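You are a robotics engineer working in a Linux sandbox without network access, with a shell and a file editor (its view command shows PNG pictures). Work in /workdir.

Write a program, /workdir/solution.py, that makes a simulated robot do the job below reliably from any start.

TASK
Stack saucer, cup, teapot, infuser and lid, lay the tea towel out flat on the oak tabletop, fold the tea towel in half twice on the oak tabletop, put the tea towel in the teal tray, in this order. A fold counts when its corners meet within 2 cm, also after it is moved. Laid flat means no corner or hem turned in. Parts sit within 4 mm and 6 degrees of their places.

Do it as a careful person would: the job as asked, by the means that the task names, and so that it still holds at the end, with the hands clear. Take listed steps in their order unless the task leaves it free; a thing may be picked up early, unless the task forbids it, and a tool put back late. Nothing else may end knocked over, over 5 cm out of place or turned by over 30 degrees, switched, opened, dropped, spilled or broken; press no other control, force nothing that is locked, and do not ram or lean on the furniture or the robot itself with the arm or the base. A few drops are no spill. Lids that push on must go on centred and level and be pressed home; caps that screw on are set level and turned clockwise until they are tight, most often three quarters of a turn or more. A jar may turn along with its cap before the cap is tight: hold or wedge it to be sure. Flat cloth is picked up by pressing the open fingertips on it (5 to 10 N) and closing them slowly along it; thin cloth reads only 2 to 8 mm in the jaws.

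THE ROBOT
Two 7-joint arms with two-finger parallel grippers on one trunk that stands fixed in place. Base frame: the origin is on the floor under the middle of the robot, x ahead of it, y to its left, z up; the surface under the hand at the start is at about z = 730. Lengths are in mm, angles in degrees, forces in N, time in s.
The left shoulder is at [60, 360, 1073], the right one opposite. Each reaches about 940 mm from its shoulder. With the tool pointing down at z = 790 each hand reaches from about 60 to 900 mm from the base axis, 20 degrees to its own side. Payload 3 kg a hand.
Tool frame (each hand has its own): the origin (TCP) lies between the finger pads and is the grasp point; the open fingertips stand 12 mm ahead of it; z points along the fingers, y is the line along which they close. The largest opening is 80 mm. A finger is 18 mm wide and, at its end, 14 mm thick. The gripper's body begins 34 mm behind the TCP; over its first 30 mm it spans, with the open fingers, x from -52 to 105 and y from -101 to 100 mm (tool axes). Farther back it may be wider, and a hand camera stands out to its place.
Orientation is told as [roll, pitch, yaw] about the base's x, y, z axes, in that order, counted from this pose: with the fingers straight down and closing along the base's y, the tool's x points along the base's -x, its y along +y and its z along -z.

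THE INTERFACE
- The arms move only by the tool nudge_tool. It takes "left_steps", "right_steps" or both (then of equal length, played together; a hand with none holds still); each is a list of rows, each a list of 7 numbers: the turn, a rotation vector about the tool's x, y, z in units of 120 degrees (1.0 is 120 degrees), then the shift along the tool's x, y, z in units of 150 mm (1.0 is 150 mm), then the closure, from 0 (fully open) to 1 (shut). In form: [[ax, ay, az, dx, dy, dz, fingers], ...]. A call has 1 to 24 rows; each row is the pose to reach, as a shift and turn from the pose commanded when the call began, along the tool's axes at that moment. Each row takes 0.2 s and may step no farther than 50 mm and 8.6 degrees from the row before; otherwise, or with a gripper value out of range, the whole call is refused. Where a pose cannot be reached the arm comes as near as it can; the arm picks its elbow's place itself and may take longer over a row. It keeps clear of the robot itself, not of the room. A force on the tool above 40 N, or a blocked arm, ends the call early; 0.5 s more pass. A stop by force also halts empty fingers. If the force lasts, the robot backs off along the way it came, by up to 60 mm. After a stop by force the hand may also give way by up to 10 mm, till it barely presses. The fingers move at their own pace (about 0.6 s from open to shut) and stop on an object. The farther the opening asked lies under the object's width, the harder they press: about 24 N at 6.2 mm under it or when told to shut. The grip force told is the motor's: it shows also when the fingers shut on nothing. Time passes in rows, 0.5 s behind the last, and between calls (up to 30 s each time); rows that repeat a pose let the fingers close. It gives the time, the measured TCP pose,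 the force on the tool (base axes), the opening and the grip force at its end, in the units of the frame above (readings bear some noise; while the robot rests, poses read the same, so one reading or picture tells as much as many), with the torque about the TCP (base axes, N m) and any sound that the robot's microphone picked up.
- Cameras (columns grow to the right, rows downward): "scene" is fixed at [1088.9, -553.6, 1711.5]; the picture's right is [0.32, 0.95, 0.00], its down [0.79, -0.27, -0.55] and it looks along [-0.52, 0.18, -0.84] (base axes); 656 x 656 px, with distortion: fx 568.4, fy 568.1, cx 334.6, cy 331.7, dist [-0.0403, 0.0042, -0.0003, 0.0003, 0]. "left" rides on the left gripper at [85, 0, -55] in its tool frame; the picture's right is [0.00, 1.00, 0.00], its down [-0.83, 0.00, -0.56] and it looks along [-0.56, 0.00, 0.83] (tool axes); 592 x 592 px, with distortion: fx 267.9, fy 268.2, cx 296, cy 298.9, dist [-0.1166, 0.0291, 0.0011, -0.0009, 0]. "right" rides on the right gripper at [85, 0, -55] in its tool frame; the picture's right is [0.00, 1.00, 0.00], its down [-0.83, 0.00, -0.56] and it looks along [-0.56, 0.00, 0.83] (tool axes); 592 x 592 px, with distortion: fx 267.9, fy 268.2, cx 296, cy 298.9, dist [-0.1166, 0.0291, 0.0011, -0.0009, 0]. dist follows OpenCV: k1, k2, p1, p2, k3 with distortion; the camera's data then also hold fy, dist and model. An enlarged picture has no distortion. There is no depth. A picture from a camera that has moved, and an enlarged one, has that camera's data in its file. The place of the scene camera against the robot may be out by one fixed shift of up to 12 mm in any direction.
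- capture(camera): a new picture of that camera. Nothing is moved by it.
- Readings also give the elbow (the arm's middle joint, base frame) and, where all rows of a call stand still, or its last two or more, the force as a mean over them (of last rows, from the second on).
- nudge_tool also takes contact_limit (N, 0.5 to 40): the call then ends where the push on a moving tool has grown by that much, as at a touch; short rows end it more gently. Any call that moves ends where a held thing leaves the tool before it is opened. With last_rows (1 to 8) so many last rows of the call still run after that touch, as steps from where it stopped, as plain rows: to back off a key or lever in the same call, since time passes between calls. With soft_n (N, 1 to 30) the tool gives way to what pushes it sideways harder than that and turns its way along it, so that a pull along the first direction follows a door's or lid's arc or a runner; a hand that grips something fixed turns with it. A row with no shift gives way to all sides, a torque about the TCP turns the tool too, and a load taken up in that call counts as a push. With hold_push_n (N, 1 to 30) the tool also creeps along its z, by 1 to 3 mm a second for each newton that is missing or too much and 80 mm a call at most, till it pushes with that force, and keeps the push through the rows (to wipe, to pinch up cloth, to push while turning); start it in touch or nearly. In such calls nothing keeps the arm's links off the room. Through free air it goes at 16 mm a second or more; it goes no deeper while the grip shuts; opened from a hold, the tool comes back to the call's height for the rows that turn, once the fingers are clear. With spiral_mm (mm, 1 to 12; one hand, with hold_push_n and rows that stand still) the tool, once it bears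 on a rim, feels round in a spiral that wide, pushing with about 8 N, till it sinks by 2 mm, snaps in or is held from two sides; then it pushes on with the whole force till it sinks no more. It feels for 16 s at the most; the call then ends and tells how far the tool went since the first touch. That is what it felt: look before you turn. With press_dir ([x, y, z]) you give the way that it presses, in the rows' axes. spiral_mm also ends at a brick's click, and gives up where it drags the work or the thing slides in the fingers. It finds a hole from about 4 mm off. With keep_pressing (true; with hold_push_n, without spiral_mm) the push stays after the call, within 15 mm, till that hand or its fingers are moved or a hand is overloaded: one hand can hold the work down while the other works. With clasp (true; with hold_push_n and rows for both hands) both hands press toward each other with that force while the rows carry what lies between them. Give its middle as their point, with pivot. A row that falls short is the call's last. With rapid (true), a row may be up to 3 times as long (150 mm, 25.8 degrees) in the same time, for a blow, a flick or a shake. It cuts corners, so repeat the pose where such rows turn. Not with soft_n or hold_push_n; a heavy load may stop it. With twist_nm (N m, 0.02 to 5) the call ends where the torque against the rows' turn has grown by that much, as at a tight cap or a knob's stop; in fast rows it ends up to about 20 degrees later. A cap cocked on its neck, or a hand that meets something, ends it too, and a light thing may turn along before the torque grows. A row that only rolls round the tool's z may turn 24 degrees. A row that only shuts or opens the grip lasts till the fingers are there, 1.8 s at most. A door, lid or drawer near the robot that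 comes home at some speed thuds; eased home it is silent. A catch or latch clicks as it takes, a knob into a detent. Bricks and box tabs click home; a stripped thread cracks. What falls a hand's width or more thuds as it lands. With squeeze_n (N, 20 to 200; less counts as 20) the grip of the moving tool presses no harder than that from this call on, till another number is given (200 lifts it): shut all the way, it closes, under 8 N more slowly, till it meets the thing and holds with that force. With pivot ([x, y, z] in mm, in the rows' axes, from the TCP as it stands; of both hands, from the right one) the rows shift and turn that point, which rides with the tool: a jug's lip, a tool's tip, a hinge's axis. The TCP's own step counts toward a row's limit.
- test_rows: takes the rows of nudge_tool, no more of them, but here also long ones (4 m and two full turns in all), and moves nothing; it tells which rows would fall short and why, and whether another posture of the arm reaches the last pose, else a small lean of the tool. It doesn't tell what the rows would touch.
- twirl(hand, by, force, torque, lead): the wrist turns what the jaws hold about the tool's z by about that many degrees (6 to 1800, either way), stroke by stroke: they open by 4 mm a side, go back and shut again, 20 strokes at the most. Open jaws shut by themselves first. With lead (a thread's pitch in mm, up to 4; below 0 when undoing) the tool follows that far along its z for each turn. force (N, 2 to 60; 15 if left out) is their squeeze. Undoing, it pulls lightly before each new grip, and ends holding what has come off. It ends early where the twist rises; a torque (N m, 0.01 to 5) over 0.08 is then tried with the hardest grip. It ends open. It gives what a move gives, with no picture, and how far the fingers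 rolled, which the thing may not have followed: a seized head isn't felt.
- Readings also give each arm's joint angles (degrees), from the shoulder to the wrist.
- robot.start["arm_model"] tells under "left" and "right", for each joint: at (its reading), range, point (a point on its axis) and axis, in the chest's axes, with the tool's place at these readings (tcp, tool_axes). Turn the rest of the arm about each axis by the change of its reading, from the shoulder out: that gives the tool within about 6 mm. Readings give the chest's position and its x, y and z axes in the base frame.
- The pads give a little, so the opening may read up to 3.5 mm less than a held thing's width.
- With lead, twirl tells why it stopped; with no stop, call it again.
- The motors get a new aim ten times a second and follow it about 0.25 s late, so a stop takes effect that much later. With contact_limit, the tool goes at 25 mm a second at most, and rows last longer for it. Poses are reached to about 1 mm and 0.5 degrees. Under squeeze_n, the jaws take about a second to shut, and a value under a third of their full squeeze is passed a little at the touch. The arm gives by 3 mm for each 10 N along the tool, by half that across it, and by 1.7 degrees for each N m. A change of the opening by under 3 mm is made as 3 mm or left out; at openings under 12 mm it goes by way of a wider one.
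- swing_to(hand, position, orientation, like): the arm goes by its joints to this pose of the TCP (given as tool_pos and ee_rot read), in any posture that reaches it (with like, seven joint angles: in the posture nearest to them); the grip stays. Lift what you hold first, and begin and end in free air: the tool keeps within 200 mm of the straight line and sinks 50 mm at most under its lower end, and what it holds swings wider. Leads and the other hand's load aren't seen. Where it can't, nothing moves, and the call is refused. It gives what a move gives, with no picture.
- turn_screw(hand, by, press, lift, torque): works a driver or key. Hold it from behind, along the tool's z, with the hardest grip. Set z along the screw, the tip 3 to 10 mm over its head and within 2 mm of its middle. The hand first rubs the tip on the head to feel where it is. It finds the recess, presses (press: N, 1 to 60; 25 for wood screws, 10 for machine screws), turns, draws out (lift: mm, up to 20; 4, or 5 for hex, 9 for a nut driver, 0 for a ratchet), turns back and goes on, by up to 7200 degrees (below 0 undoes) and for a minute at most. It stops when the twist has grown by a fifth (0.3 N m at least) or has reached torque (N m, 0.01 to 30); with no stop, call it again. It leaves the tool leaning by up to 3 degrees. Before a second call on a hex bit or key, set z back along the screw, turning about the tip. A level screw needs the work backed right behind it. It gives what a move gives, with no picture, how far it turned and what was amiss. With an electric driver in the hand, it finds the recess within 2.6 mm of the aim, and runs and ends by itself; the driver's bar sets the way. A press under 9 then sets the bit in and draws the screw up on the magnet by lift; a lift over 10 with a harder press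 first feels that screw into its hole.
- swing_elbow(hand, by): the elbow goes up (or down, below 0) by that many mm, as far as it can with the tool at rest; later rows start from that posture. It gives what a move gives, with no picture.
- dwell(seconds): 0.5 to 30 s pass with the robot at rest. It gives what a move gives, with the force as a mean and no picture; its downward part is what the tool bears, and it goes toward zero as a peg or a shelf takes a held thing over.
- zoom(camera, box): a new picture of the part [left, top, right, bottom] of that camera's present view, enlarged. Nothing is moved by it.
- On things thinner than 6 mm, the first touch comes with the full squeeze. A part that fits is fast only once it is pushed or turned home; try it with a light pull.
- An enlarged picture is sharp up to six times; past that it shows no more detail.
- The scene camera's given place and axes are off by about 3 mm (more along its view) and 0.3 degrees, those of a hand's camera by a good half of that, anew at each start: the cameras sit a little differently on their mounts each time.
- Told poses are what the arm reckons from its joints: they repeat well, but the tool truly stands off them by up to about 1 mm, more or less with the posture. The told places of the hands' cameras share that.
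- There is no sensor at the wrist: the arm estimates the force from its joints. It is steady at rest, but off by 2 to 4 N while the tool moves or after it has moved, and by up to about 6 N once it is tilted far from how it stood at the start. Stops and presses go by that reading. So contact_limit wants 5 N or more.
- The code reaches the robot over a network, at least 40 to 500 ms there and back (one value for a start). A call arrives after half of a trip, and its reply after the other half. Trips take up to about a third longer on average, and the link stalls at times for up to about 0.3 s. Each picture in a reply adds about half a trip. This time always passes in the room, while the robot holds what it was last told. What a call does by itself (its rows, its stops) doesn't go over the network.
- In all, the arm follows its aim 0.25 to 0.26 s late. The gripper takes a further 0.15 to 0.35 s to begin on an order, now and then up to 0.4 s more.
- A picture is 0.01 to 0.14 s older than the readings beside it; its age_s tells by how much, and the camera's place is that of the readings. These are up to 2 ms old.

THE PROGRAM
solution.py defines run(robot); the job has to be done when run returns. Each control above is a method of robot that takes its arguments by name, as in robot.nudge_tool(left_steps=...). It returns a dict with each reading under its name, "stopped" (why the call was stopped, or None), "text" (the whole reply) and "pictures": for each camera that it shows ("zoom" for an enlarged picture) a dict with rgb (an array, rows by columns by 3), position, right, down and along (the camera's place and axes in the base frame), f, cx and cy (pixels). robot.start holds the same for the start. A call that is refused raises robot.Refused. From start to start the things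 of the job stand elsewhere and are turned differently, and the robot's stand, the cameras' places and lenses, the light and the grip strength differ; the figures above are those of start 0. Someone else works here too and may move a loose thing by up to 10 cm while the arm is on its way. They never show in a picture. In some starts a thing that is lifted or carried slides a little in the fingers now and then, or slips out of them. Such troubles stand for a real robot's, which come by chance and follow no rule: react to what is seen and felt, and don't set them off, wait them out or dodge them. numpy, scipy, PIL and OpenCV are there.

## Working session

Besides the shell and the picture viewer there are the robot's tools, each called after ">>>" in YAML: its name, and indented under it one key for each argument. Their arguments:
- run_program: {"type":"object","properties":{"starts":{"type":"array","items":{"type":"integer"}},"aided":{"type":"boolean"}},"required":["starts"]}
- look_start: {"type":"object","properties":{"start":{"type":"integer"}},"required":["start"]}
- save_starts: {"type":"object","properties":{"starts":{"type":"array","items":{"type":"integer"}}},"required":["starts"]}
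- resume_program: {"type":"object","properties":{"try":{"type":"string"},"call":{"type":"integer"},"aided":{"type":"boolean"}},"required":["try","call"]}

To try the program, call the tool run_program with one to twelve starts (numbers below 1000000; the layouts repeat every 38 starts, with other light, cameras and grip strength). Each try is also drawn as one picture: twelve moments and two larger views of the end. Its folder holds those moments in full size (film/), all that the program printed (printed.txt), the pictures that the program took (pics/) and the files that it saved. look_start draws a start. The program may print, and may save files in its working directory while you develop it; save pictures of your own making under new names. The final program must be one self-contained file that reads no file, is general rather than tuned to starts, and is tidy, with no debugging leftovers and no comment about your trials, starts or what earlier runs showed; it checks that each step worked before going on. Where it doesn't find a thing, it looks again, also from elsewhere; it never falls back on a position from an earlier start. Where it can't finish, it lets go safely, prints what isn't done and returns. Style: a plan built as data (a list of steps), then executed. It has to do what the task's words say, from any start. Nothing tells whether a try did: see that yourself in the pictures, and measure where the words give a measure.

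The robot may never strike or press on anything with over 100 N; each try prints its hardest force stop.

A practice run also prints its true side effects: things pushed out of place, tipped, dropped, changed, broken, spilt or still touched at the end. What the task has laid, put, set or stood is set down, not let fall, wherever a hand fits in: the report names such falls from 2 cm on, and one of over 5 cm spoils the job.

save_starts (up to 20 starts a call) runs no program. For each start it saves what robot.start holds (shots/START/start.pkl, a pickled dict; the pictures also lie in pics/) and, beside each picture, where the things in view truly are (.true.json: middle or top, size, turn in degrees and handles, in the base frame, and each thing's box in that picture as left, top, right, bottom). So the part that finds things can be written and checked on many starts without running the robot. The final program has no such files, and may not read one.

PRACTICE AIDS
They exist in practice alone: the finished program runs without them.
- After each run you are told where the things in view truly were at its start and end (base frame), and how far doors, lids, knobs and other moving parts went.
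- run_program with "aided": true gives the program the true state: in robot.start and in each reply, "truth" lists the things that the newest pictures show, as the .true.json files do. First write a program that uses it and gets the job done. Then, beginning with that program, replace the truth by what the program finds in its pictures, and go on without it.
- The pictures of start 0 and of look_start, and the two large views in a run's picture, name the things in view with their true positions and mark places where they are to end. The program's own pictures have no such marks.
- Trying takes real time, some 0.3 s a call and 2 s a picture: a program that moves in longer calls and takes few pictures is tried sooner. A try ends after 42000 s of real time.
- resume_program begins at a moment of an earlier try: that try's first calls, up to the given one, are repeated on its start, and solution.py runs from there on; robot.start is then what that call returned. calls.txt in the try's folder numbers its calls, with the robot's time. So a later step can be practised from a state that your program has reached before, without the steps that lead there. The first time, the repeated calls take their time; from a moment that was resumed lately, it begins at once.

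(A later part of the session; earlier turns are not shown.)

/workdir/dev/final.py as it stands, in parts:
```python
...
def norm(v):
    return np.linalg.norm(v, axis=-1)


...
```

>>> run_program:
  starts: [760,763,766,769,772,775,778,781,784,787,790,793]
  aided: false

```text
start 760: the program ran to its end; ended at 713 s after 405 calls; force stops 0; side effects: none; picture: runs/126_start760/film.png
truly, at the start (base frame, mm): blue-rimmed saucer middle [385.0, -170.0, 741.0], turned -90.0 degrees; wide teacup middle [520.0, -170.0, 759.0], turned 90.0 degrees; little teapot middle [608.0, -93.0, 770.0], turned -90.0 degrees; tea infuser middle [455.0, -47.0, 758.0], turned -90.0 degrees; teapot lid middle [368.0, -47.0, 748.0], turned -90.0 degrees; tea towel middle [549.0, -422.0, 750.0], its own corners [[488.0, -400.0, 737.0], [448.0, -464.0, 731.0], [528.0, -448.0, 758.0], [670.0, -305.0, 731.0]], 26% lying open; oak tabletop top [561.0, -400.0, 730.0], turned -90.0 degrees; basket top [493.0, -701.0, 734.0], turned -92.0 degrees; wooden tea tray middle [490.0, -122.0, 737.0], turned -90.0 degrees; teal tray middle [493.0, -701.0, 747.0], turned -92.0 degrees; coffee mill middle [990.0, -130.0, 982.0], turned 0.0 degrees; coffee mill drawer middle [990.0, -157.0, 944.0], slid to -0.0 (shut 0.0, open 70.0)
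truly, at the end (base frame, mm): blue-rimmed saucer middle [385.0, -170.0, 741.0], turned -90.0 degrees; wide teacup middle [371.0, -168.0, 764.0], turned -180.0 degrees; little teapot middle [384.0, -168.0, 817.0], turned -1.0 degrees; tea infuser middle [385.0, -168.0, 837.0], turned -91.0 degrees; teapot lid middle [386.0, -167.0, 869.0], turned -90.0 degrees; tea towel middle [497.0, -689.0, 738.0], its own corners [[592.0, -632.0, 736.0], [595.0, -631.0, 738.0], [592.0, -629.0, 738.0], [595.0, -637.0, 735.0]], 26% lying open; oak tabletop top [561.0, -400.0, 730.0], turned -90.0 degrees; basket top [493.0, -701.0, 734.0], turned -92.0 degrees; teal tray middle [493.0, -701.0, 747.0], turned -92.0 degrees
truly, parts that move: coffee mill drawer slides from 0 (shut) to 70 (open) mm: -0 at the start, -0 to -0 on the way, -0 at the end
Could not lay the tea towel out flat: the towel's next corner did not show
Could not lay the tea towel out flat: the towel's next corner did not show

start 763: the program ran to its end; ended at 640 s after 333 calls; force stops 0; side effects: none; picture: runs/126_start763/film.png
truly, at the start (base frame, mm): blue-rimmed saucer middle [435.0, 180.0, 741.0], turned -90.0 degrees; wide teacup middle [570.0, 180.0, 759.0], turned 90.0 degrees; little teapot middle [658.0, 257.0, 770.0], turned -90.0 degrees; tea infuser middle [505.0, 303.0, 758.0], turned -90.0 degrees; teapot lid middle [418.0, 303.0, 748.0], turned -90.0 degrees; tea towel middle [617.0, -49.0, 748.0], its own corners [[552.0, -31.0, 731.0], [529.0, -118.0, 742.0], [539.0, -50.0, 770.0], [708.0, 47.0, 731.0]], 29% lying open; oak tabletop top [611.0, -50.0, 730.0], turned -90.0 degrees; basket top [537.0, -345.0, 734.0], turned -93.0 degrees; teal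 tray middle [537.0, -345.0, 747.0], turned -93.0 degrees; wooden tea tray middle [540.0, 228.0, 737.0], turned -90.0 degrees; pepper mill middle [1000.0, 460.0, 960.0], turned 0.0 degrees
truly, at the end (base frame, mm): blue-rimmed saucer middle [436.0, 180.0, 741.0], turned -90.0 degrees; wide teacup middle [422.0, 180.0, 764.0], turned 178.0 degrees; little teapot middle [436.0, 179.0, 817.0], turned -3.0 degrees; tea infuser middle [437.0, 180.0, 837.0], turned -90.0 degrees; teapot lid middle [436.0, 180.0, 869.0], turned -90.0 degrees; tea towel middle [531.0, -339.0, 739.0], its own corners [[439.0, -269.0, 738.0], [442.0, -272.0, 735.0], [439.0, -281.0, 735.0], [440.0, -268.0, 740.0]], 26% lying open; oak tabletop top [611.0, -50.0, 730.0], turned -90.0 degrees; basket top [537.0, -345.0, 734.0], turned -93.0 degrees
truly, parts that move: coffee mill drawer slides from 0 (shut) to 70 (open) mm: -0 at the start, -0 to -0 on the way, -0 at the end; coffee mill crank turns from 0 (shut) to 360 (open) degrees: -0 at the start, -0 to -0 on the way, -0 at the end

start 766: the program ran to its end; ended at 629 s after 346 calls; force stops 0; side effects: none; picture: runs/126_start766/film.png
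truly, at the start (base frame, mm): blue-rimmed saucer middle [434.0, 172.0, 741.0], turned -89.0 degrees; wide teacup middle [569.0, 175.0, 759.0], turned 91.0 degrees; little teapot middle [655.0, 253.0, 770.0], turned -89.0 degrees; tea infuser middle [501.0, 297.0, 758.0], turned -89.0 degrees; teapot lid middle [414.0, 295.0, 748.0], turned -89.0 degrees; tea towel middle [521.0, -57.0, 752.0], its own corners [[472.0, -55.0, 740.0], [448.0, -132.0, 733.0], [526.0, -87.0, 789.0], [573.0, 68.0, 731.0]], 25% lying open; oak tabletop top [611.0, -50.0, 730.0], turned -90.0 degrees; basket top [524.0, -345.0, 734.0], turned -85.0 degrees; wooden tea tray middle [538.0, 223.0, 737.0], turned -89.0 degrees; teal tray middle [524.0, -345.0, 747.0], turned -85.0 degrees; pepper mill middle [1000.0, 460.0, 960.0], turned 0.0 degrees; coffee mill middle [1040.0, 220.0, 982.0], turned 0.0 degrees; coffee mill drawer middle [1040.0, 193.0, 944.0], slid to -0.0 (shut 0.0, open 70.0)
truly, at the end (base frame, mm): blue-rimmed saucer middle [434.0, 172.0, 741.0], turned -89.0 degrees; wide teacup middle [422.0, 171.0, 764.0], turned -179.0 degrees; little teapot middle [436.0, 172.0, 817.0], turned -178.0 degrees; tea infuser middle [435.0, 171.0, 837.0], turned -90.0 degrees; teapot lid middle [435.0, 171.0, 869.0], turned -86.0 degrees; tea towel middle [517.0, -345.0, 738.0], its own corners [[414.0, -305.0, 736.0], [415.0, -293.0, 739.0], [415.0, -290.0, 737.0], [415.0, -295.0, 736.0]], 26% lying open; oak tabletop top [611.0, -50.0, 730.0], turned -90.0 degrees; basket top [524.0, -345.0, 734.0], turned -85.0 degrees
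truly, parts that move: coffee mill drawer slides from 0 (shut) to 70 (open) mm: -0 at the start, -0 to -0 on the way, -0 at the end; coffee mill crank turns from 0 (shut) to 360 (open) degrees: -0 at the start, -0 to -0 on the way, -0 at the end
Could not put the lid on the infuser: the lid was not gripped

start 769: the program ran to its end; ended at 1190 s after 636 calls; force stops 0; side effects: none; picture: runs/126_start769/film.png
truly, at the start (base frame, mm): blue-rimmed saucer middle [392.0, 81.0, 741.0], turned -45.0 degrees; wide teacup middle [488.0, 177.0, 759.0], turned 135.0 degrees; little teapot middle [496.0, 293.0, 770.0], turned -45.0 degrees; tea infuser middle [355.0, 218.0, 758.0], turned -45.0 degrees; teapot lid middle [293.0, 156.0, 748.0], turned -45.0 degrees; tea towel middle [660.0, 25.0, 748.0], its own corners [[592.0, -4.0, 736.0], [619.0, -82.0, 735.0], [700.0, -25.0, 761.0], [654.0, 120.0, 731.0]], 24% lying open; oak tabletop top [680.0, 43.0, 730.0], turned -45.0 degrees; basket top [825.0, -234.0, 734.0], turned -44.0 degrees; wooden tea tray middle [433.0, 190.0, 737.0], turned -45.0 degrees; teal tray middle [825.0, -234.0, 747.0], turned -44.0 degrees; coffee mill middle [792.0, 537.0, 982.0], turned 45.0 degrees; coffee mill drawer middle [811.0, 518.0, 944.0], slid to -0.0 (shut 0.0, open 70.0)
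truly, at the end (base frame, mm): blue-rimmed saucer middle [392.0, 81.0, 741.0], turned -45.0 degrees; wide teacup middle [382.0, 73.0, 764.0], turned -136.0 degrees; little teapot middle [391.0, 84.0, 817.0], turned -136.0 degrees; tea infuser middle [390.0, 84.0, 837.0], turned -45.0 degrees; teapot lid middle [391.0, 85.0, 869.0], turned -45.0 degrees; tea towel middle [832.0, -235.0, 738.0], its own corners [[722.0, -262.0, 735.0], [718.0, -253.0, 743.0], [717.0, -251.0, 739.0], [722.0, -252.0, 738.0]], 27% lying open; oak tabletop top [680.0, 43.0, 730.0], turned -45.0 degrees; basket top [825.0, -233.0, 734.0], turned -44.0 degrees
truly, parts that move: coffee mill drawer slides from 0 (shut) to 70 (open) mm: -0 at the start, -0 to -0 on the way, -0 at the end; pepper mill crank turns from 0 (shut) to 360 (open) degrees: 0 at the start, 0 to 0 on the way, 0 at the end; coffee mill crank turns from 0 (shut) to 360 (open) degrees: -0 at the start, -0 to -0 on the way, -0 at the end
Could not lay the tea towel out flat: the lower end of the hanging towel was not found
Could not put the tea towel in the teal tray: a layer of the towel lies out of line

start 772: the program ran to its end; ended at 1728 s after 848 calls; force stops 0; side effects: none; picture: runs/126_start772/film.png
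truly, at the start (base frame, mm): blue-rimmed saucer middle [392.0, 152.0, 741.0], turned -45.0 degrees; wide teacup middle [488.0, 248.0, 759.0], turned 135.0 degrees; little teapot middle [496.0, 364.0, 770.0], turned -45.0 degrees; tea infuser middle [355.0, 288.0, 758.0], turned -45.0 degrees; teapot lid middle [293.0, 227.0, 748.0], turned -45.0 degrees; tea towel middle [610.0, 62.0, 748.0], its own corners [[541.0, 33.0, 731.0], [546.0, -38.0, 731.0], [641.0, -14.0, 759.0], [624.0, 179.0, 752.0]], 24% lying open; oak tabletop top [680.0, 114.0, 730.0], turned -45.0 degrees; basket top [817.0, -166.0, 734.0], turned -47.0 degrees; wooden tea tray middle [433.0, 260.0, 737.0], turned -45.0 degrees; teal tray middle [817.0, -166.0, 747.0], turned -47.0 degrees
truly, at the end (base frame, mm): blue-rimmed saucer middle [392.0, 152.0, 741.0], turned -45.0 degrees; wide teacup middle [382.0, 142.0, 764.0], turned -133.0 degrees; little teapot middle [390.0, 152.0, 817.0], turned -133.0 degrees; tea infuser middle [390.0, 150.0, 837.0], turned -40.0 degrees; teapot lid middle [390.0, 150.0, 869.0], turned -45.0 degrees; tea towel middle [820.0, -167.0, 738.0], its own corners [[706.0, -182.0, 740.0], [706.0, -183.0, 737.0], [711.0, -194.0, 735.0], [709.0, -181.0, 741.0]], 26% lying open; oak tabletop top [680.0, 114.0, 730.0], turned -45.0 degrees; basket top [817.0, -166.0, 734.0], turned -47.0 degrees; pepper mill middle [594.0, 750.0, 960.0], turned 45.0 degrees; pepper mill crank middle [619.0, 774.0, 1044.0], turned to 0.0 degrees (shut 0.0, open 360.0)
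truly, parts that move: pepper mill crank turns from 0 (shut) to 360 (open) degrees: 0 at the start, 0 to 0 on the way, 0 at the end; coffee mill drawer slides from 0 (shut) to 70 (open) mm: -0 at the start, -0 to -0 on the way, -0 at the end; coffee mill crank turns from 0 (shut) to 360 (open) degrees: -0 at the start, -0 to -0 on the way, -0 at the end
Could not put the lid on the infuser: the lid did not go into the infuser
Could not fold the tea towel in half again: a layer of the towel lies out of line
Could not fold the tea towel in half again: the towel's edges do not meet

start 775: the program ran to its end; ended at 637 s after 361 calls; force stops 0; side effects: none; picture: runs/126_start775/film.png
truly, at the start (base frame, mm): blue-rimmed saucer middle [414.0, 165.0, 741.0], turned -92.0 degrees; wide teacup middle [549.0, 160.0, 759.0], turned 88.0 degrees; little teapot middle [740.0, 211.0, 769.0], turned 54.0 degrees; tea infuser middle [489.0, 286.0, 758.0], turned -92.0 degrees; teapot lid middle [402.0, 289.0, 748.0], turned -92.0 degrees; tea towel middle [527.0, -35.0, 750.0], its own corners [[473.0, -10.0, 731.0], [429.0, -97.0, 744.0], [514.0, -85.0, 774.0], [612.0, 63.0, 731.0]], 26% lying open; oak tabletop top [611.0, -50.0, 730.0], turned -90.0 degrees; basket top [533.0, -353.0, 734.0], turned -93.0 degrees; wooden tea tray middle [521.0, 209.0, 737.0], turned -92.0 degrees; teal tray middle [533.0, -353.0, 747.0], turned -93.0 degrees; coffee mill middle [1040.0, 220.0, 982.0], turned 0.0 degrees
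truly, at the end (base frame, mm): blue-rimmed saucer middle [414.0, 165.0, 741.0], turned -92.0 degrees; wide teacup middle [400.0, 165.0, 764.0], turned -179.0 degrees; little teapot middle [414.0, 164.0, 817.0], turned -179.0 degrees; tea infuser middle [414.0, 165.0, 837.0], turned -92.0 degrees; teapot lid middle [414.0, 166.0, 869.0], turned -92.0 degrees; tea towel middle [527.0, -357.0, 738.0], its own corners [[433.0, -300.0, 735.0], [432.0, -291.0, 738.0], [428.0, -292.0, 735.0], [439.0, -288.0, 736.0]], 26% lying open; oak tabletop top [611.0, -50.0, 730.0], turned -90.0 degrees; basket top [533.0, -353.0, 734.0], turned -93.0 degrees
truly, parts that move: coffee mill drawer slides from 0 (shut) to 70 (open) mm: -0 at the start, -0 to -0 on the way, -0 at the end

start 778: the program ran to its end; ended at 1269 s after 656 calls; force stops 1, the hardest at 40 N; side effects: none; picture: runs/126_start778/film.png
truly, at the start (base frame, mm): blue-rimmed saucer middle [392.0, 81.0, 741.0], turned -45.0 degrees; wide teacup middle [488.0, 177.0, 759.0], turned 135.0 degrees; little teapot middle [496.0, 293.0, 770.0], turned -45.0 degrees; tea infuser middle [355.0, 218.0, 758.0], turned -45.0 degrees; teapot lid middle [293.0, 156.0, 748.0], turned -45.0 degrees; tea towel middle [692.0, 53.0, 752.0], its own corners [[620.0, 16.0, 732.0], [612.0, -27.0, 733.0], [711.0, 10.0, 749.0], [774.0, 180.0, 731.0]], 23% lying open; oak tabletop top [680.0, 43.0, 730.0], turned -45.0 degrees; basket top [851.0, -217.0, 734.0], turned -45.0 degrees; wooden tea tray middle [433.0, 190.0, 737.0], turned -45.0 degrees; coffee mill middle [792.0, 537.0, 982.0], turned 45.0 degrees; coffee mill drawer middle [811.0, 518.0, 944.0], slid to -0.0 (shut 0.0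, open 70.0); teal tray middle [851.0, -217.0, 747.0], turned -45.0 degrees; pepper mill middle [594.0, 679.0, 960.0], turned 45.0 degrees; coffee mill crank middle [833.0, 578.0, 1088.0], turned to -0.0 degrees (shut 0.0, open 360.0); pepper mill crank middle [619.0, 704.0, 1044.0], turned to 0.0 degrees (shut 0.0, open 360.0)
truly, at the end (base frame, mm): blue-rimmed saucer middle [393.0, 82.0, 741.0], turned -45.0 degrees; wide teacup middle [382.0, 73.0, 764.0], turned -136.0 degrees; little teapot middle [393.0, 83.0, 817.0], turned -133.0 degrees; tea infuser middle [391.0, 83.0, 837.0], turned -45.0 degrees; teapot lid middle [390.0, 83.0, 869.0], turned -45.0 degrees; tea towel middle [852.0, -213.0, 738.0], its own corners [[738.0, -233.0, 739.0], [740.0, -234.0, 735.0], [745.0, -244.0, 735.0], [740.0, -233.0, 741.0]], 27% lying open; oak tabletop top [680.0, 43.0, 730.0], turned -45.0 degrees; basket top [851.0, -217.0, 734.0], turned -45.0 degrees; pepper mill middle [594.0, 679.0, 960.0], turned 45.0 degrees; pepper mill crank middle [619.0, 704.0, 1044.0], turned to 0.0 degrees (shut 0.0, open 360.0)
truly, parts that move: coffee mill drawer slides from 0 (shut) to 70 (open) mm: -0 at the start, -0 to -0 on the way, -0 at the end; coffee mill crank turns from 0 (shut) to 360 (open) degrees: -0 at the start, -0 to -0 on the way, -0 at the end; pepper mill crank turns from 0 (shut) to 360 (open) degrees: 0 at the start, 0 to 0 on the way, 0 at the end
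Could not fold the tea towel in half again: the towel's middle line was not gripped

start 781: the program ran to its end; ended at 1671 s after 907 calls; force stops 0; side effects: none; picture: runs/126_start781/film.png
truly, at the start (base frame, mm): blue-rimmed saucer middle [435.0, 180.0, 741.0], turned -90.0 degrees; wide teacup middle [570.0, 180.0, 759.0], turned 90.0 degrees; little teapot middle [658.0, 256.0, 770.0], turned -90.0 degrees; tea infuser middle [505.0, 303.0, 758.0], turned -90.0 degrees; teapot lid middle [418.0, 303.0, 748.0], turned -90.0 degrees; tea towel middle [569.0, -36.0, 750.0], its own corners [[496.0, -20.0, 731.0], [472.0, -94.0, 744.0], [553.0, -103.0, 754.0], [636.0, 62.0, 731.0]], 22% lying open; oak tabletop top [611.0, -50.0, 730.0], turned -90.0 degrees; basket top [521.0, -358.0, 734.0], turned -92.0 degrees; wooden tea tray middle [540.0, 228.0, 737.0], turned -90.0 degrees; teal tray middle [521.0, -358.0, 747.0], turned -92.0 degrees; pepper mill middle [1000.0, 460.0, 960.0], turned 0.0 degrees; coffee mill middle [1040.0, 220.0, 982.0], turned 0.0 degrees; coffee mill drawer middle [1040.0, 193.0, 944.0], slid to -0.0 (shut 0.0, open 70.0)
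truly, at the end (base frame, mm): blue-rimmed saucer middle [435.0, 180.0, 741.0], turned -90.0 degrees; wide teacup middle [422.0, 181.0, 764.0], turned 178.0 degrees; little teapot middle [437.0, 180.0, 817.0], turned 177.0 degrees; tea infuser middle [436.0, 180.0, 837.0], turned -90.0 degrees; teapot lid middle [435.0, 180.0, 869.0], turned -90.0 degrees; tea towel middle [513.0, -350.0, 738.0], its own corners [[425.0, -278.0, 741.0], [440.0, -296.0, 738.0], [419.0, -290.0, 735.0], [422.0, -277.0, 743.0]], 26% lying open; oak tabletop top [611.0, -50.0, 730.0], turned -90.0 degrees; basket top [521.0, -358.0, 734.0], turned -92.0 degrees
truly, parts that move: coffee mill drawer slides from 0 (shut) to 70 (open) mm: -0 at the start, -0 to -0 on the way, -0 at the end; coffee mill crank turns from 0 (shut) to 360 (open) degrees: -0 at the start, -0 to -0 on the way, -0 at the end
Could not lay the tea towel out flat: the towel did not open on the table
Could not fold the tea towel in half again: the towel's edges do not meet
Could not fold the tea towel in half again: a layer of the towel lies out of line

start 784: the program ran to its end; ended at 2049 s after 1116 calls; force stops 1, the hardest at 40 N; side effects: none; picture: runs/126_start784/film.png
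truly, at the start (base frame, mm): blue-rimmed saucer middle [392.0, 81.0, 741.0], turned -45.0 degrees; wide teacup middle [488.0, 177.0, 759.0], turned 135.0 degrees; little teapot middle [496.0, 293.0, 770.0], turned -45.0 degrees; tea infuser middle [355.0, 218.0, 758.0], turned -45.0 degrees; teapot lid middle [293.0, 156.0, 748.0], turned -45.0 degrees; tea towel middle [683.0, 33.0, 751.0], its own corners [[632.0, 40.0, 736.0], [636.0, -63.0, 750.0], [671.0, -35.0, 774.0], [792.0, 118.0, 731.0]], 24% lying open; oak tabletop top [680.0, 43.0, 730.0], turned -45.0 degrees; basket top [853.0, -209.0, 734.0], turned -43.0 degrees; wooden tea tray middle [433.0, 190.0, 737.0], turned -45.0 degrees; teal tray middle [853.0, -209.0, 747.0], turned -43.0 degrees; coffee mill middle [792.0, 537.0, 982.0], turned 45.0 degrees; coffee mill drawer middle [811.0, 518.0, 944.0], slid to -0.0 (shut 0.0, open 70.0)
truly, at the end (base frame, mm): blue-rimmed saucer middle [393.0, 81.0, 741.0], turned -45.0 degrees; wide teacup middle [383.0, 73.0, 764.0], turned -141.0 degrees; little teapot middle [394.0, 83.0, 817.0], turned -139.0 degrees; tea infuser middle [393.0, 82.0, 837.0], turned -45.0 degrees; teapot lid middle [393.0, 82.0, 869.0], turned -45.0 degrees; tea towel middle [858.0, -200.0, 738.0], its own corners [[754.0, -232.0, 735.0], [746.0, -219.0, 740.0], [745.0, -216.0, 739.0], [745.0, -220.0, 735.0]], 25% lying open; oak tabletop top [680.0, 43.0, 730.0], turned -45.0 degrees; basket top [853.0, -209.0, 734.0], turned -43.0 degrees; pepper mill middle [594.0, 679.0, 960.0], turned 45.0 degrees
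truly, parts that move: coffee mill drawer slides from 0 (shut) to 70 (open) mm: -0 at the start, -0 to -0 on the way, -0 at the end; coffee mill crank turns from 0 (shut) to 360 (open) degrees: -0 at the start, -0 to -0 on the way, -0 at the end
Could not lay the tea towel out flat: the hanging corner was not gripped
Could not put the tea towel in the teal tray: a layer of the towel lies out of line
Could not fold the tea towel in half again: the towel's edges do not meet
Could not fold the tea towel in half again: the towel's edges do not meet

start 787: the program ran to its end; ended at 2990 s after 1539 calls; force stops 0; side effects: none; picture: runs/126_start787/film.png
truly, at the start (base frame, mm): blue-rimmed saucer middle [335.0, 180.0, 741.0], turned -90.0 degrees; wide teacup middle [470.0, 180.0, 759.0], turned 90.0 degrees; little teapot middle [558.0, 257.0, 770.0], turned -90.0 degrees; tea infuser middle [405.0, 303.0, 758.0], turned -90.0 degrees; teapot lid middle [318.0, 303.0, 748.0], turned -90.0 degrees; tea towel middle [477.0, -72.0, 749.0], its own corners [[406.0, -37.0, 731.0], [362.0, -98.0, 731.0], [437.0, -107.0, 774.0], [536.0, 9.0, 752.0]], 23% lying open; oak tabletop top [511.0, -50.0, 730.0], turned -90.0 degrees; basket top [438.0, -351.0, 734.0], turned -89.0 degrees; wooden tea tray middle [440.0, 228.0, 737.0], turned -90.0 degrees; teal tray middle [438.0, -351.0, 747.0], turned -89.0 degrees; lock cover middle [730.0, -228.0, 623.0], turned -90.0 degrees; cover board middle [690.0, -288.0, 607.0], turned -90.0 degrees
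truly, at the end (base frame, mm): blue-rimmed saucer middle [335.0, 180.0, 741.0], turned -90.0 degrees; wide teacup middle [322.0, 182.0, 764.0], turned 176.0 degrees; little teapot middle [336.0, 182.0, 817.0], turned 175.0 degrees; tea infuser middle [336.0, 180.0, 837.0], turned -135.0 degrees; teapot lid middle [336.0, 181.0, 869.0], turned -135.0 degrees; tea towel middle [457.0, -95.0, 745.0], its own corners [[498.0, -102.0, 737.0], [350.0, -59.0, 735.0], [502.0, -22.0, 732.0], [480.0, -127.0, 731.0]], 25% lying open; oak tabletop top [511.0, -50.0, 730.0], turned -90.0 degrees; basket top [438.0, -351.0, 734.0], turned -89.0 degrees
truly, parts that move: coffee mill drawer slides from 0 (shut) to 70 (open) mm: -0 at the start, -0 to -0 on the way, -0 at the end; coffee mill crank turns from 0 (shut) to 360 (open) degrees: -0 at the start, -0 to -0 on the way, -0 at the end
Could not find the table and the things on it: a tray or one of the tea things was not found
Could not lay the tea towel out flat: the towel's next corner did not show
Could not lay the tea towel out flat: the towel did not open on the table
Could not lay the tea towel out flat: the towel's next corner did not show
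Could not lay the tea towel out flat: the towel did not open on the table
Could not lay the tea towel out flat: no way was found to spread the towel
Could not lay the tea towel out flat: the towel did not open on the table
Could not put the tea towel in the teal tray: the packet was not gripped
Could not lay the tea towel out flat: the hanging corner was not gripped
Could not fold the tea towel in half again: the towel's edges do not meet
Could not lay the tea towel out flat: the hanging corner was not gripped
Could not lay the tea towel out flat: the towel's next corner did not show
Could not lay the tea towel out flat: the towel did not open on the table
Could not lay the tea towel out flat: the towel did not open on the table
Could not lay the tea towel out flat: the towel did not open on the table
Could not lay the tea towel out flat: the towel did not open on the table
Not done: lay the tea towel out flat
Not done: fold the tea towel in half
Not done: fold the tea towel in half again
Not done: put the tea towel in the teal tray

start 790: the program ran to its end; ended at 1690 s after 917 calls; force stops 0; side effects: none; picture: runs/126_start790/film.png
truly, at the start (base frame, mm): blue-rimmed saucer middle [392.0, 81.0, 741.0], turned -45.0 degrees; wide teacup middle [488.0, 177.0, 759.0], turned 135.0 degrees; little teapot middle [496.0, 293.0, 770.0], turned -45.0 degrees; tea infuser middle [355.0, 218.0, 758.0], turned -45.0 degrees; teapot lid middle [293.0, 156.0, 748.0], turned -45.0 degrees; tea towel middle [691.0, 22.0, 752.0], its own corners [[634.0, -19.0, 731.0], [676.0, -88.0, 731.0], [709.0, -28.0, 780.0], [656.0, 140.0, 731.0]], 22% lying open; oak tabletop top [680.0, 43.0, 730.0], turned -45.0 degrees; basket top [847.0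, -207.0, 734.0], turned -50.0 degrees; coffee mill drawer middle [811.0, 518.0, 944.0], slid to -0.0 (shut 0.0, open 70.0); wooden tea tray middle [433.0, 190.0, 737.0], turned -45.0 degrees; coffee mill middle [792.0, 537.0, 982.0], turned 45.0 degrees; coffee mill crank middle [833.0, 578.0, 1088.0], turned to -0.0 degrees (shut 0.0, open 360.0); teal tray middle [847.0, -207.0, 747.0], turned -50.0 degrees; pepper mill middle [594.0, 679.0, 960.0], turned 45.0 degrees; pepper mill crank middle [619.0, 704.0, 1044.0], turned to 0.0 degrees (shut 0.0, open 360.0)
truly, at the end (base frame, mm): blue-rimmed saucer middle [390.0, 81.0, 741.0], turned -45.0 degrees; wide teacup middle [388.0, 66.0, 764.0], turned -99.0 degrees; little teapot middle [390.0, 81.0, 817.0], turned -100.0 degrees; tea infuser middle [390.0, 82.0, 837.0], turned -45.0 degrees; teapot lid middle [390.0, 83.0, 869.0], turned -51.0 degrees; tea towel middle [846.0, -195.0, 738.0], its own corners [[737.0, -209.0, 735.0], [734.0, -198.0, 743.0], [732.0, -193.0, 742.0], [733.0, -194.0, 735.0]], 26% lying open; oak tabletop top [680.0, 43.0, 730.0], turned -45.0 degrees; basket top [847.0, -207.0, 734.0], turned -50.0 degrees; pepper mill middle [594.0, 679.0, 960.0], turned 45.0 degrees; pepper mill crank middle [619.0, 704.0, 1044.0], turned to 0.0 degrees (shut 0.0, open 360.0)
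truly, parts that move: coffee mill drawer slides from 0 (shut) to 70 (open) mm: -0 at the start, -0 to -0 on the way, -0 at the end; coffee mill crank turns from 0 (shut) to 360 (open) degrees: -0 at the start, -0 to -0 on the way, -0 at the end; pepper mill crank turns from 0 (shut) to 360 (open) degrees: 0 at the start, 0 to 0 on the way, 0 at the end
Could not stand the cup on the saucer: the cup slipped out of the fingers
Could not stand the cup on the saucer: the cup does not sit on the saucer
Could not lay the tea towel out flat: the towel's next corner did not show
Could not lay the tea towel out flat: the towel did not open on the table
Could not lay the tea towel out flat: the towel's next corner did not show
Could not lay the tea towel out flat: a corner or hem of the towel is turned in
Could not lay the tea towel out flat: the towel did not open on the table
Could not lay the tea towel out flat: the towel's next corner did not show
Could not lay the tea towel out flat: the towel slipped out of the fingers
Could not lay the tea towel out flat: the towel's next corner did not show
Could not lay the tea towel out flat: the hand does not get to the hanging corner
Could not lay the tea towel out flat: the hand does not get to the hanging corner

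start 793: the program ran to its end; ended at 744 s after 386 calls; force stops 0; side effects: none; picture: runs/126_start793/film.png
truly, at the start (base frame, mm): blue-rimmed saucer middle [485.0, 230.0, 741.0], turned -90.0 degrees; wide teacup middle [620.0, 230.0, 759.0], turned 90.0 degrees; little teapot middle [708.0, 306.0, 770.0], turned -90.0 degrees; tea infuser middle [555.0, 353.0, 758.0], turned -90.0 degrees; teapot lid middle [468.0, 353.0, 748.0], turned -90.0 degrees; tea towel middle [635.0, -9.0, 750.0], its own corners [[582.0, -8.0, 742.0], [535.0, -70.0, 731.0], [642.0, -61.0, 765.0], [743.0, 127.0, 731.0]], 25% lying open; oak tabletop top [661.0, 0.0, 730.0], turned -90.0 degrees; basket top [557.0, -295.0, 734.0], turned -96.0 degrees; wooden tea tray middle [590.0, 278.0, 737.0], turned -90.0 degrees; teal tray middle [557.0, -295.0, 747.0], turned -96.0 degrees
truly, at the end (base frame, mm): blue-rimmed saucer middle [485.0, 230.0, 741.0], turned -90.0 degrees; wide teacup middle [499.0, 230.0, 764.0], turned 3.0 degrees; little teapot middle [485.0, 230.0, 817.0], turned -178.0 degrees; tea infuser middle [484.0, 230.0, 837.0], turned -90.0 degrees; teapot lid middle [484.0, 230.0, 869.0], turned -90.0 degrees; tea towel middle [555.0, -292.0, 738.0], its own corners [[459.0, -236.0, 735.0], [468.0, -219.0, 738.0], [462.0, -218.0, 736.0], [466.0, -222.0, 735.0]], 26% lying open; oak tabletop top [661.0, 0.0, 730.0], turned -90.0 degrees; basket top [557.0, -295.0, 734.0], turned -96.0 degrees
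truly, parts that move: coffee mill drawer slides from 0 (shut) to 70 (open) mm: -0 at the start, -0 to -0 on the way, -0 at the end
```

```bash
cd /workdir; cat > /tmp/judge.py <<'E'
import numpy as np, itertools
C={760:[[592,-632,736],[595,-631,738],[592,-629,738],[595,-637,735]],
763:[[439,-269,738],[442,-272,735],[439,-281,735],[440,-268,740]],
766:[[414,-305,736],[415,-293,739],[415,-290,737],[415,-295,736]],
769:[[722,-262,735],[718,-253,743],[717,-251,739],[722,-252,738]],
772:[[706,-182,740],[706,-183,737],[711,-194,735],[709,-181,741]],
775:[[433,-300,735],[432,-291,738],[428,-292,735],[439,-288,736]],
778:[[738,-233,739],[740,-234,735],[745,-244,735],[740,-233,741]],
781:[[425,-278,741],[440,-296,738],[419,-290,735],[422,-277,743]],
784:[[754,-232,735],[746,-219,740],[745,-216,739],[745,-220,735]],
790:[[737,-209,735],[734,-198,743],[732,-193,742],[733,-194,735]],
793:[[459,-236,735],[468,-219,738],[462,-218,736],[466,-222,735]]}
for s,c in C.items():
    c=np.array(c,float); print(s,[round(float(np.linalg.norm(c[i]-c[j])),1) for i,j in itertools.combinations(range(4),2)])
E
python /tmp/judge.py; ls runs/126_start781; ls -la --time-style=full-iso runs/126_start*/printed.txt | awk '{print $7,$9}'; cmp solution.py dev/b126/final.py && echo same
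```

```text
760 [3.7, 3.6, 5.9, 3.6, 6.7, 9.1]
763 [5.2, 12.4, 2.4, 9.5, 6.7, 14.0]
766 [12.4, 15.1, 10.0, 3.6, 3.6, 5.1]
769 [12.7, 12.7, 10.4, 4.6, 6.5, 5.2]
772 [3.2, 13.9, 3.3, 12.2, 5.4, 14.5]
775 [9.5, 9.4, 13.5, 5.1, 7.9, 11.7]
778 [4.6, 13.6, 2.8, 11.2, 6.1, 13.5]
781 [23.6, 14.7, 3.7, 22.0, 26.6, 15.6]
784 [16.1, 18.8, 15.0, 3.3, 5.2, 5.7]
790 [13.9, 18.2, 15.5, 5.5, 9.0, 7.1]
793 [19.5, 18.3, 15.7, 6.4, 4.7, 5.7]
calls.txt
film
film.png
pics
printed.txt
solution.py
03:27:20.381298912 runs/126_start760/printed.txt
03:12:43.867543599 runs/126_start763/printed.txt
03:15:42.101269460 runs/126_start766/printed.txt
03:47:04.789348869 runs/126_start769/printed.txt
04:01:19.101384902 runs/126_start772/printed.txt
03:12:43.618643331 runs/126_start775/printed.txt
03:42:50.617338148 runs/126_start778/printed.txt
04:02:11.205387100 runs/126_start781/printed.txt
04:16:48.581424106 runs/126_start784/printed.txt
05:22:01.106228334 runs/126_start787/printed.txt
04:15:21.169420419 runs/126_start790/printed.txt
03:13:09.996236448 runs/126_start793/printed.txt
same
```

View /workdir/runs/126_start781/film.png

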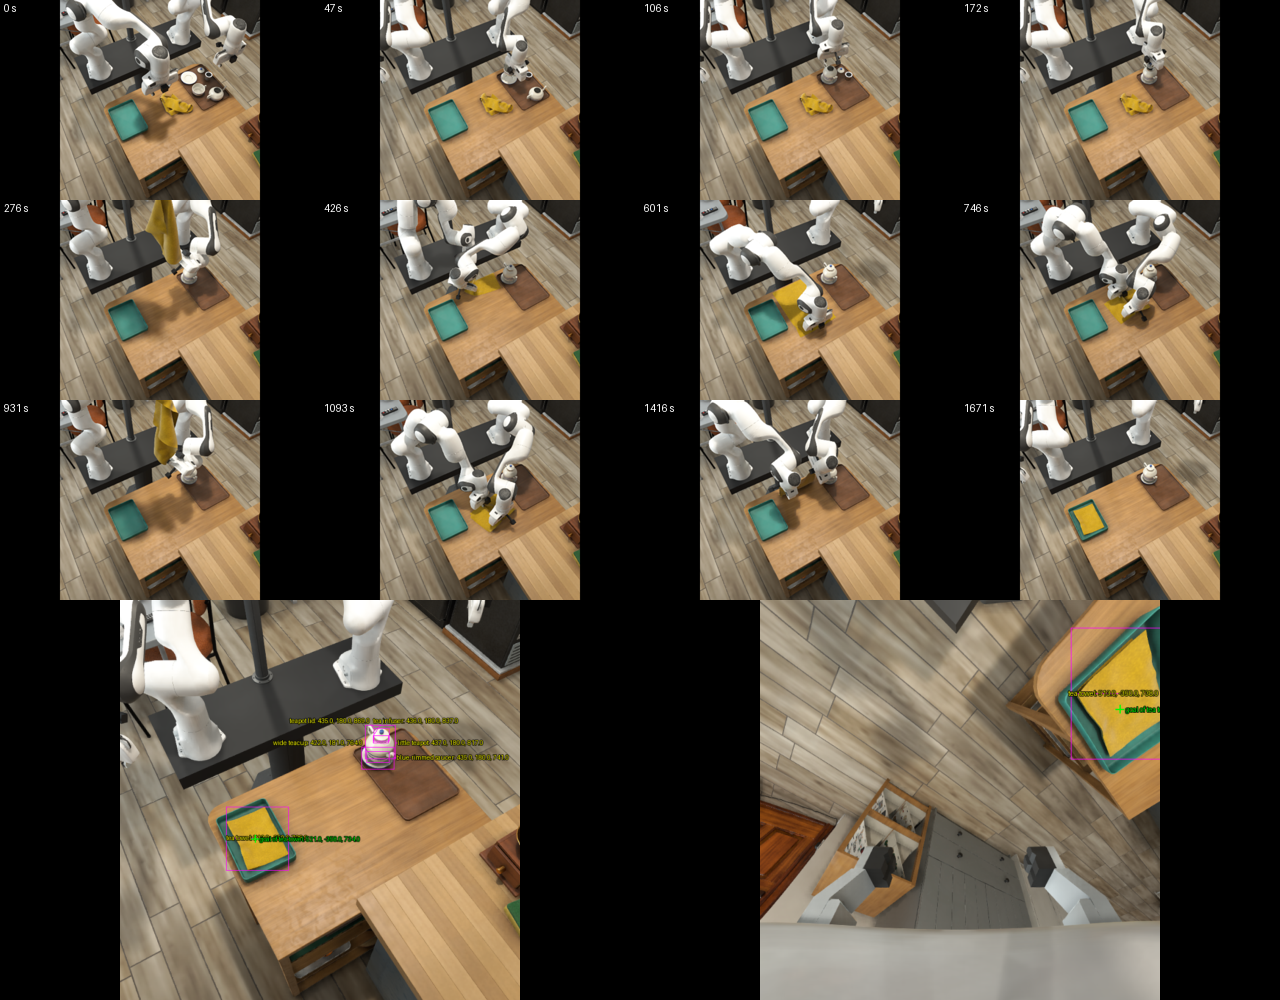

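```bash
cd /workdir; nproc; ls -la --time-style=full-iso runs/126_start*/film.png | awk '{print substr($7,1,8),$9}'; ls runs/126_start787/pics | grep -c png; ls runs/126_start787/pics | grep scene | grep png | tr '\n' ' '; python - <<'E'
import glob,cv2,numpy as np
fs=sorted(glob.glob('/workdir/runs/126_start787/pics/*scene.png'),key=lambda f:int(f.split('/')[-1].split('_')[0]))[1:]
fs=fs[:24]
ims=[]
for f in fs:
    im=cv2.imread(f)[60:480,60:480]; im=cv2.resize(im,(300,300)); cv2.putText(im,f.split('/')[-1][:4],(5,20),0,0.7,(0,0,255),2); ims.append(im)
while len(ims)%6: ims.append(np.zeros_like(ims[0]))
cv2.imwrite('/tmp/m787.png',np.vstack([np.hstack(ims[i:i+6]) for i in range(0,len(ims),6)]))
E
```

```text
2
00:00:00 runs/126_start760/film.png
00:00:00 runs/126_start763/film.png
00:00:00 runs/126_start766/film.png
00:00:00 runs/126_start769/film.png
00:00:00 runs/126_start772/film.png
00:00:00 runs/126_start775/film.png
00:00:00 runs/126_start778/film.png
00:00:00 runs/126_start781/film.png
00:00:00 runs/126_start784/film.png
00:00:00 runs/126_start787/film.png
00:00:00 runs/126_start790/film.png
00:00:00 runs/126_start793/film.png
181
000_scene.png 050_scene.png 1020_scene.png 1404_scene.png 1455_scene.png 1546_scene.png 1596_scene.png 338_scene.png 505_scene.png 662_scene.png 713_scene.png 
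```

View /tmp/m787.png

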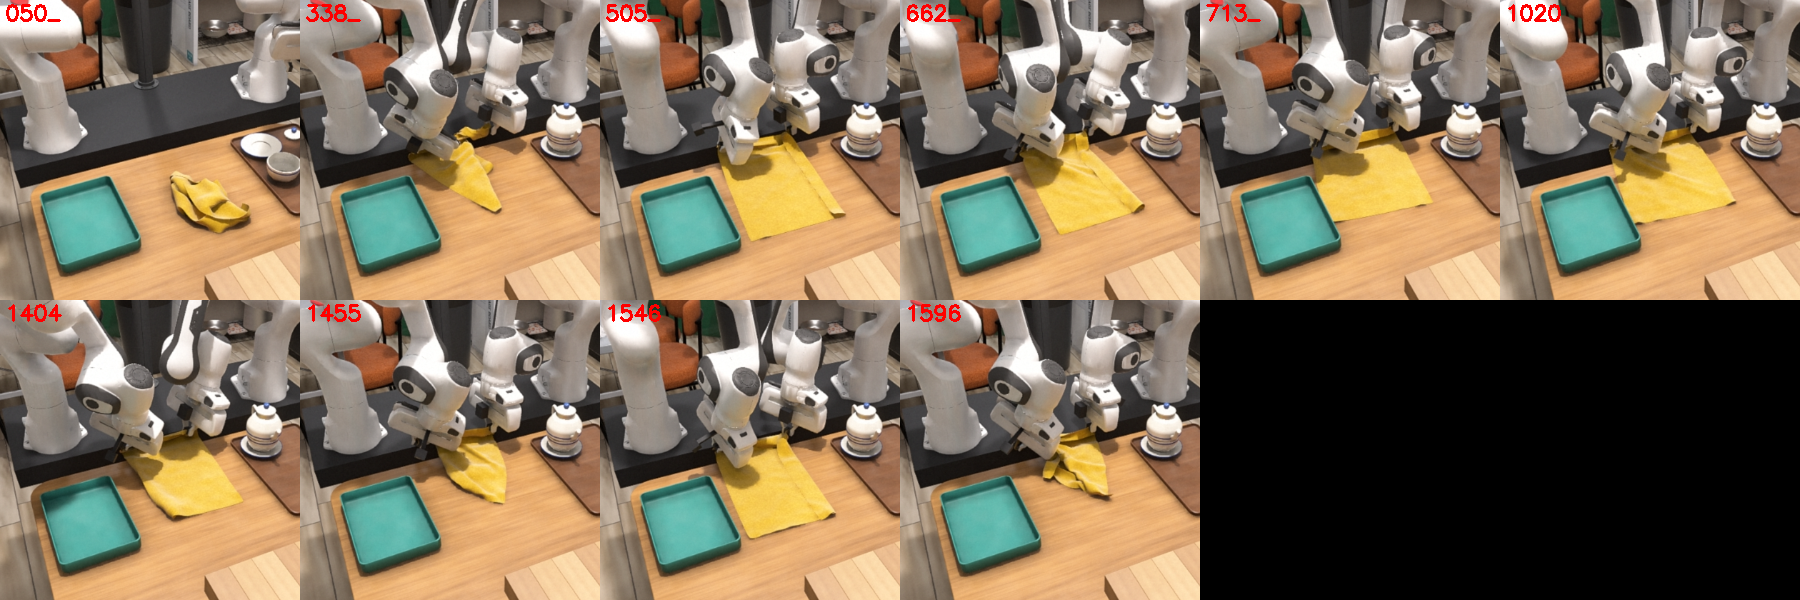

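```bash
cd /workdir; python dev/tidy.py 3300; cp dev/final.py solution.py; diff solution.py runs/126_start760/solution.py
```

```text
2694c2694
< TIME_LIMIT_S = 3300.0
---
> TIME_LIMIT_S = 7500.0
```

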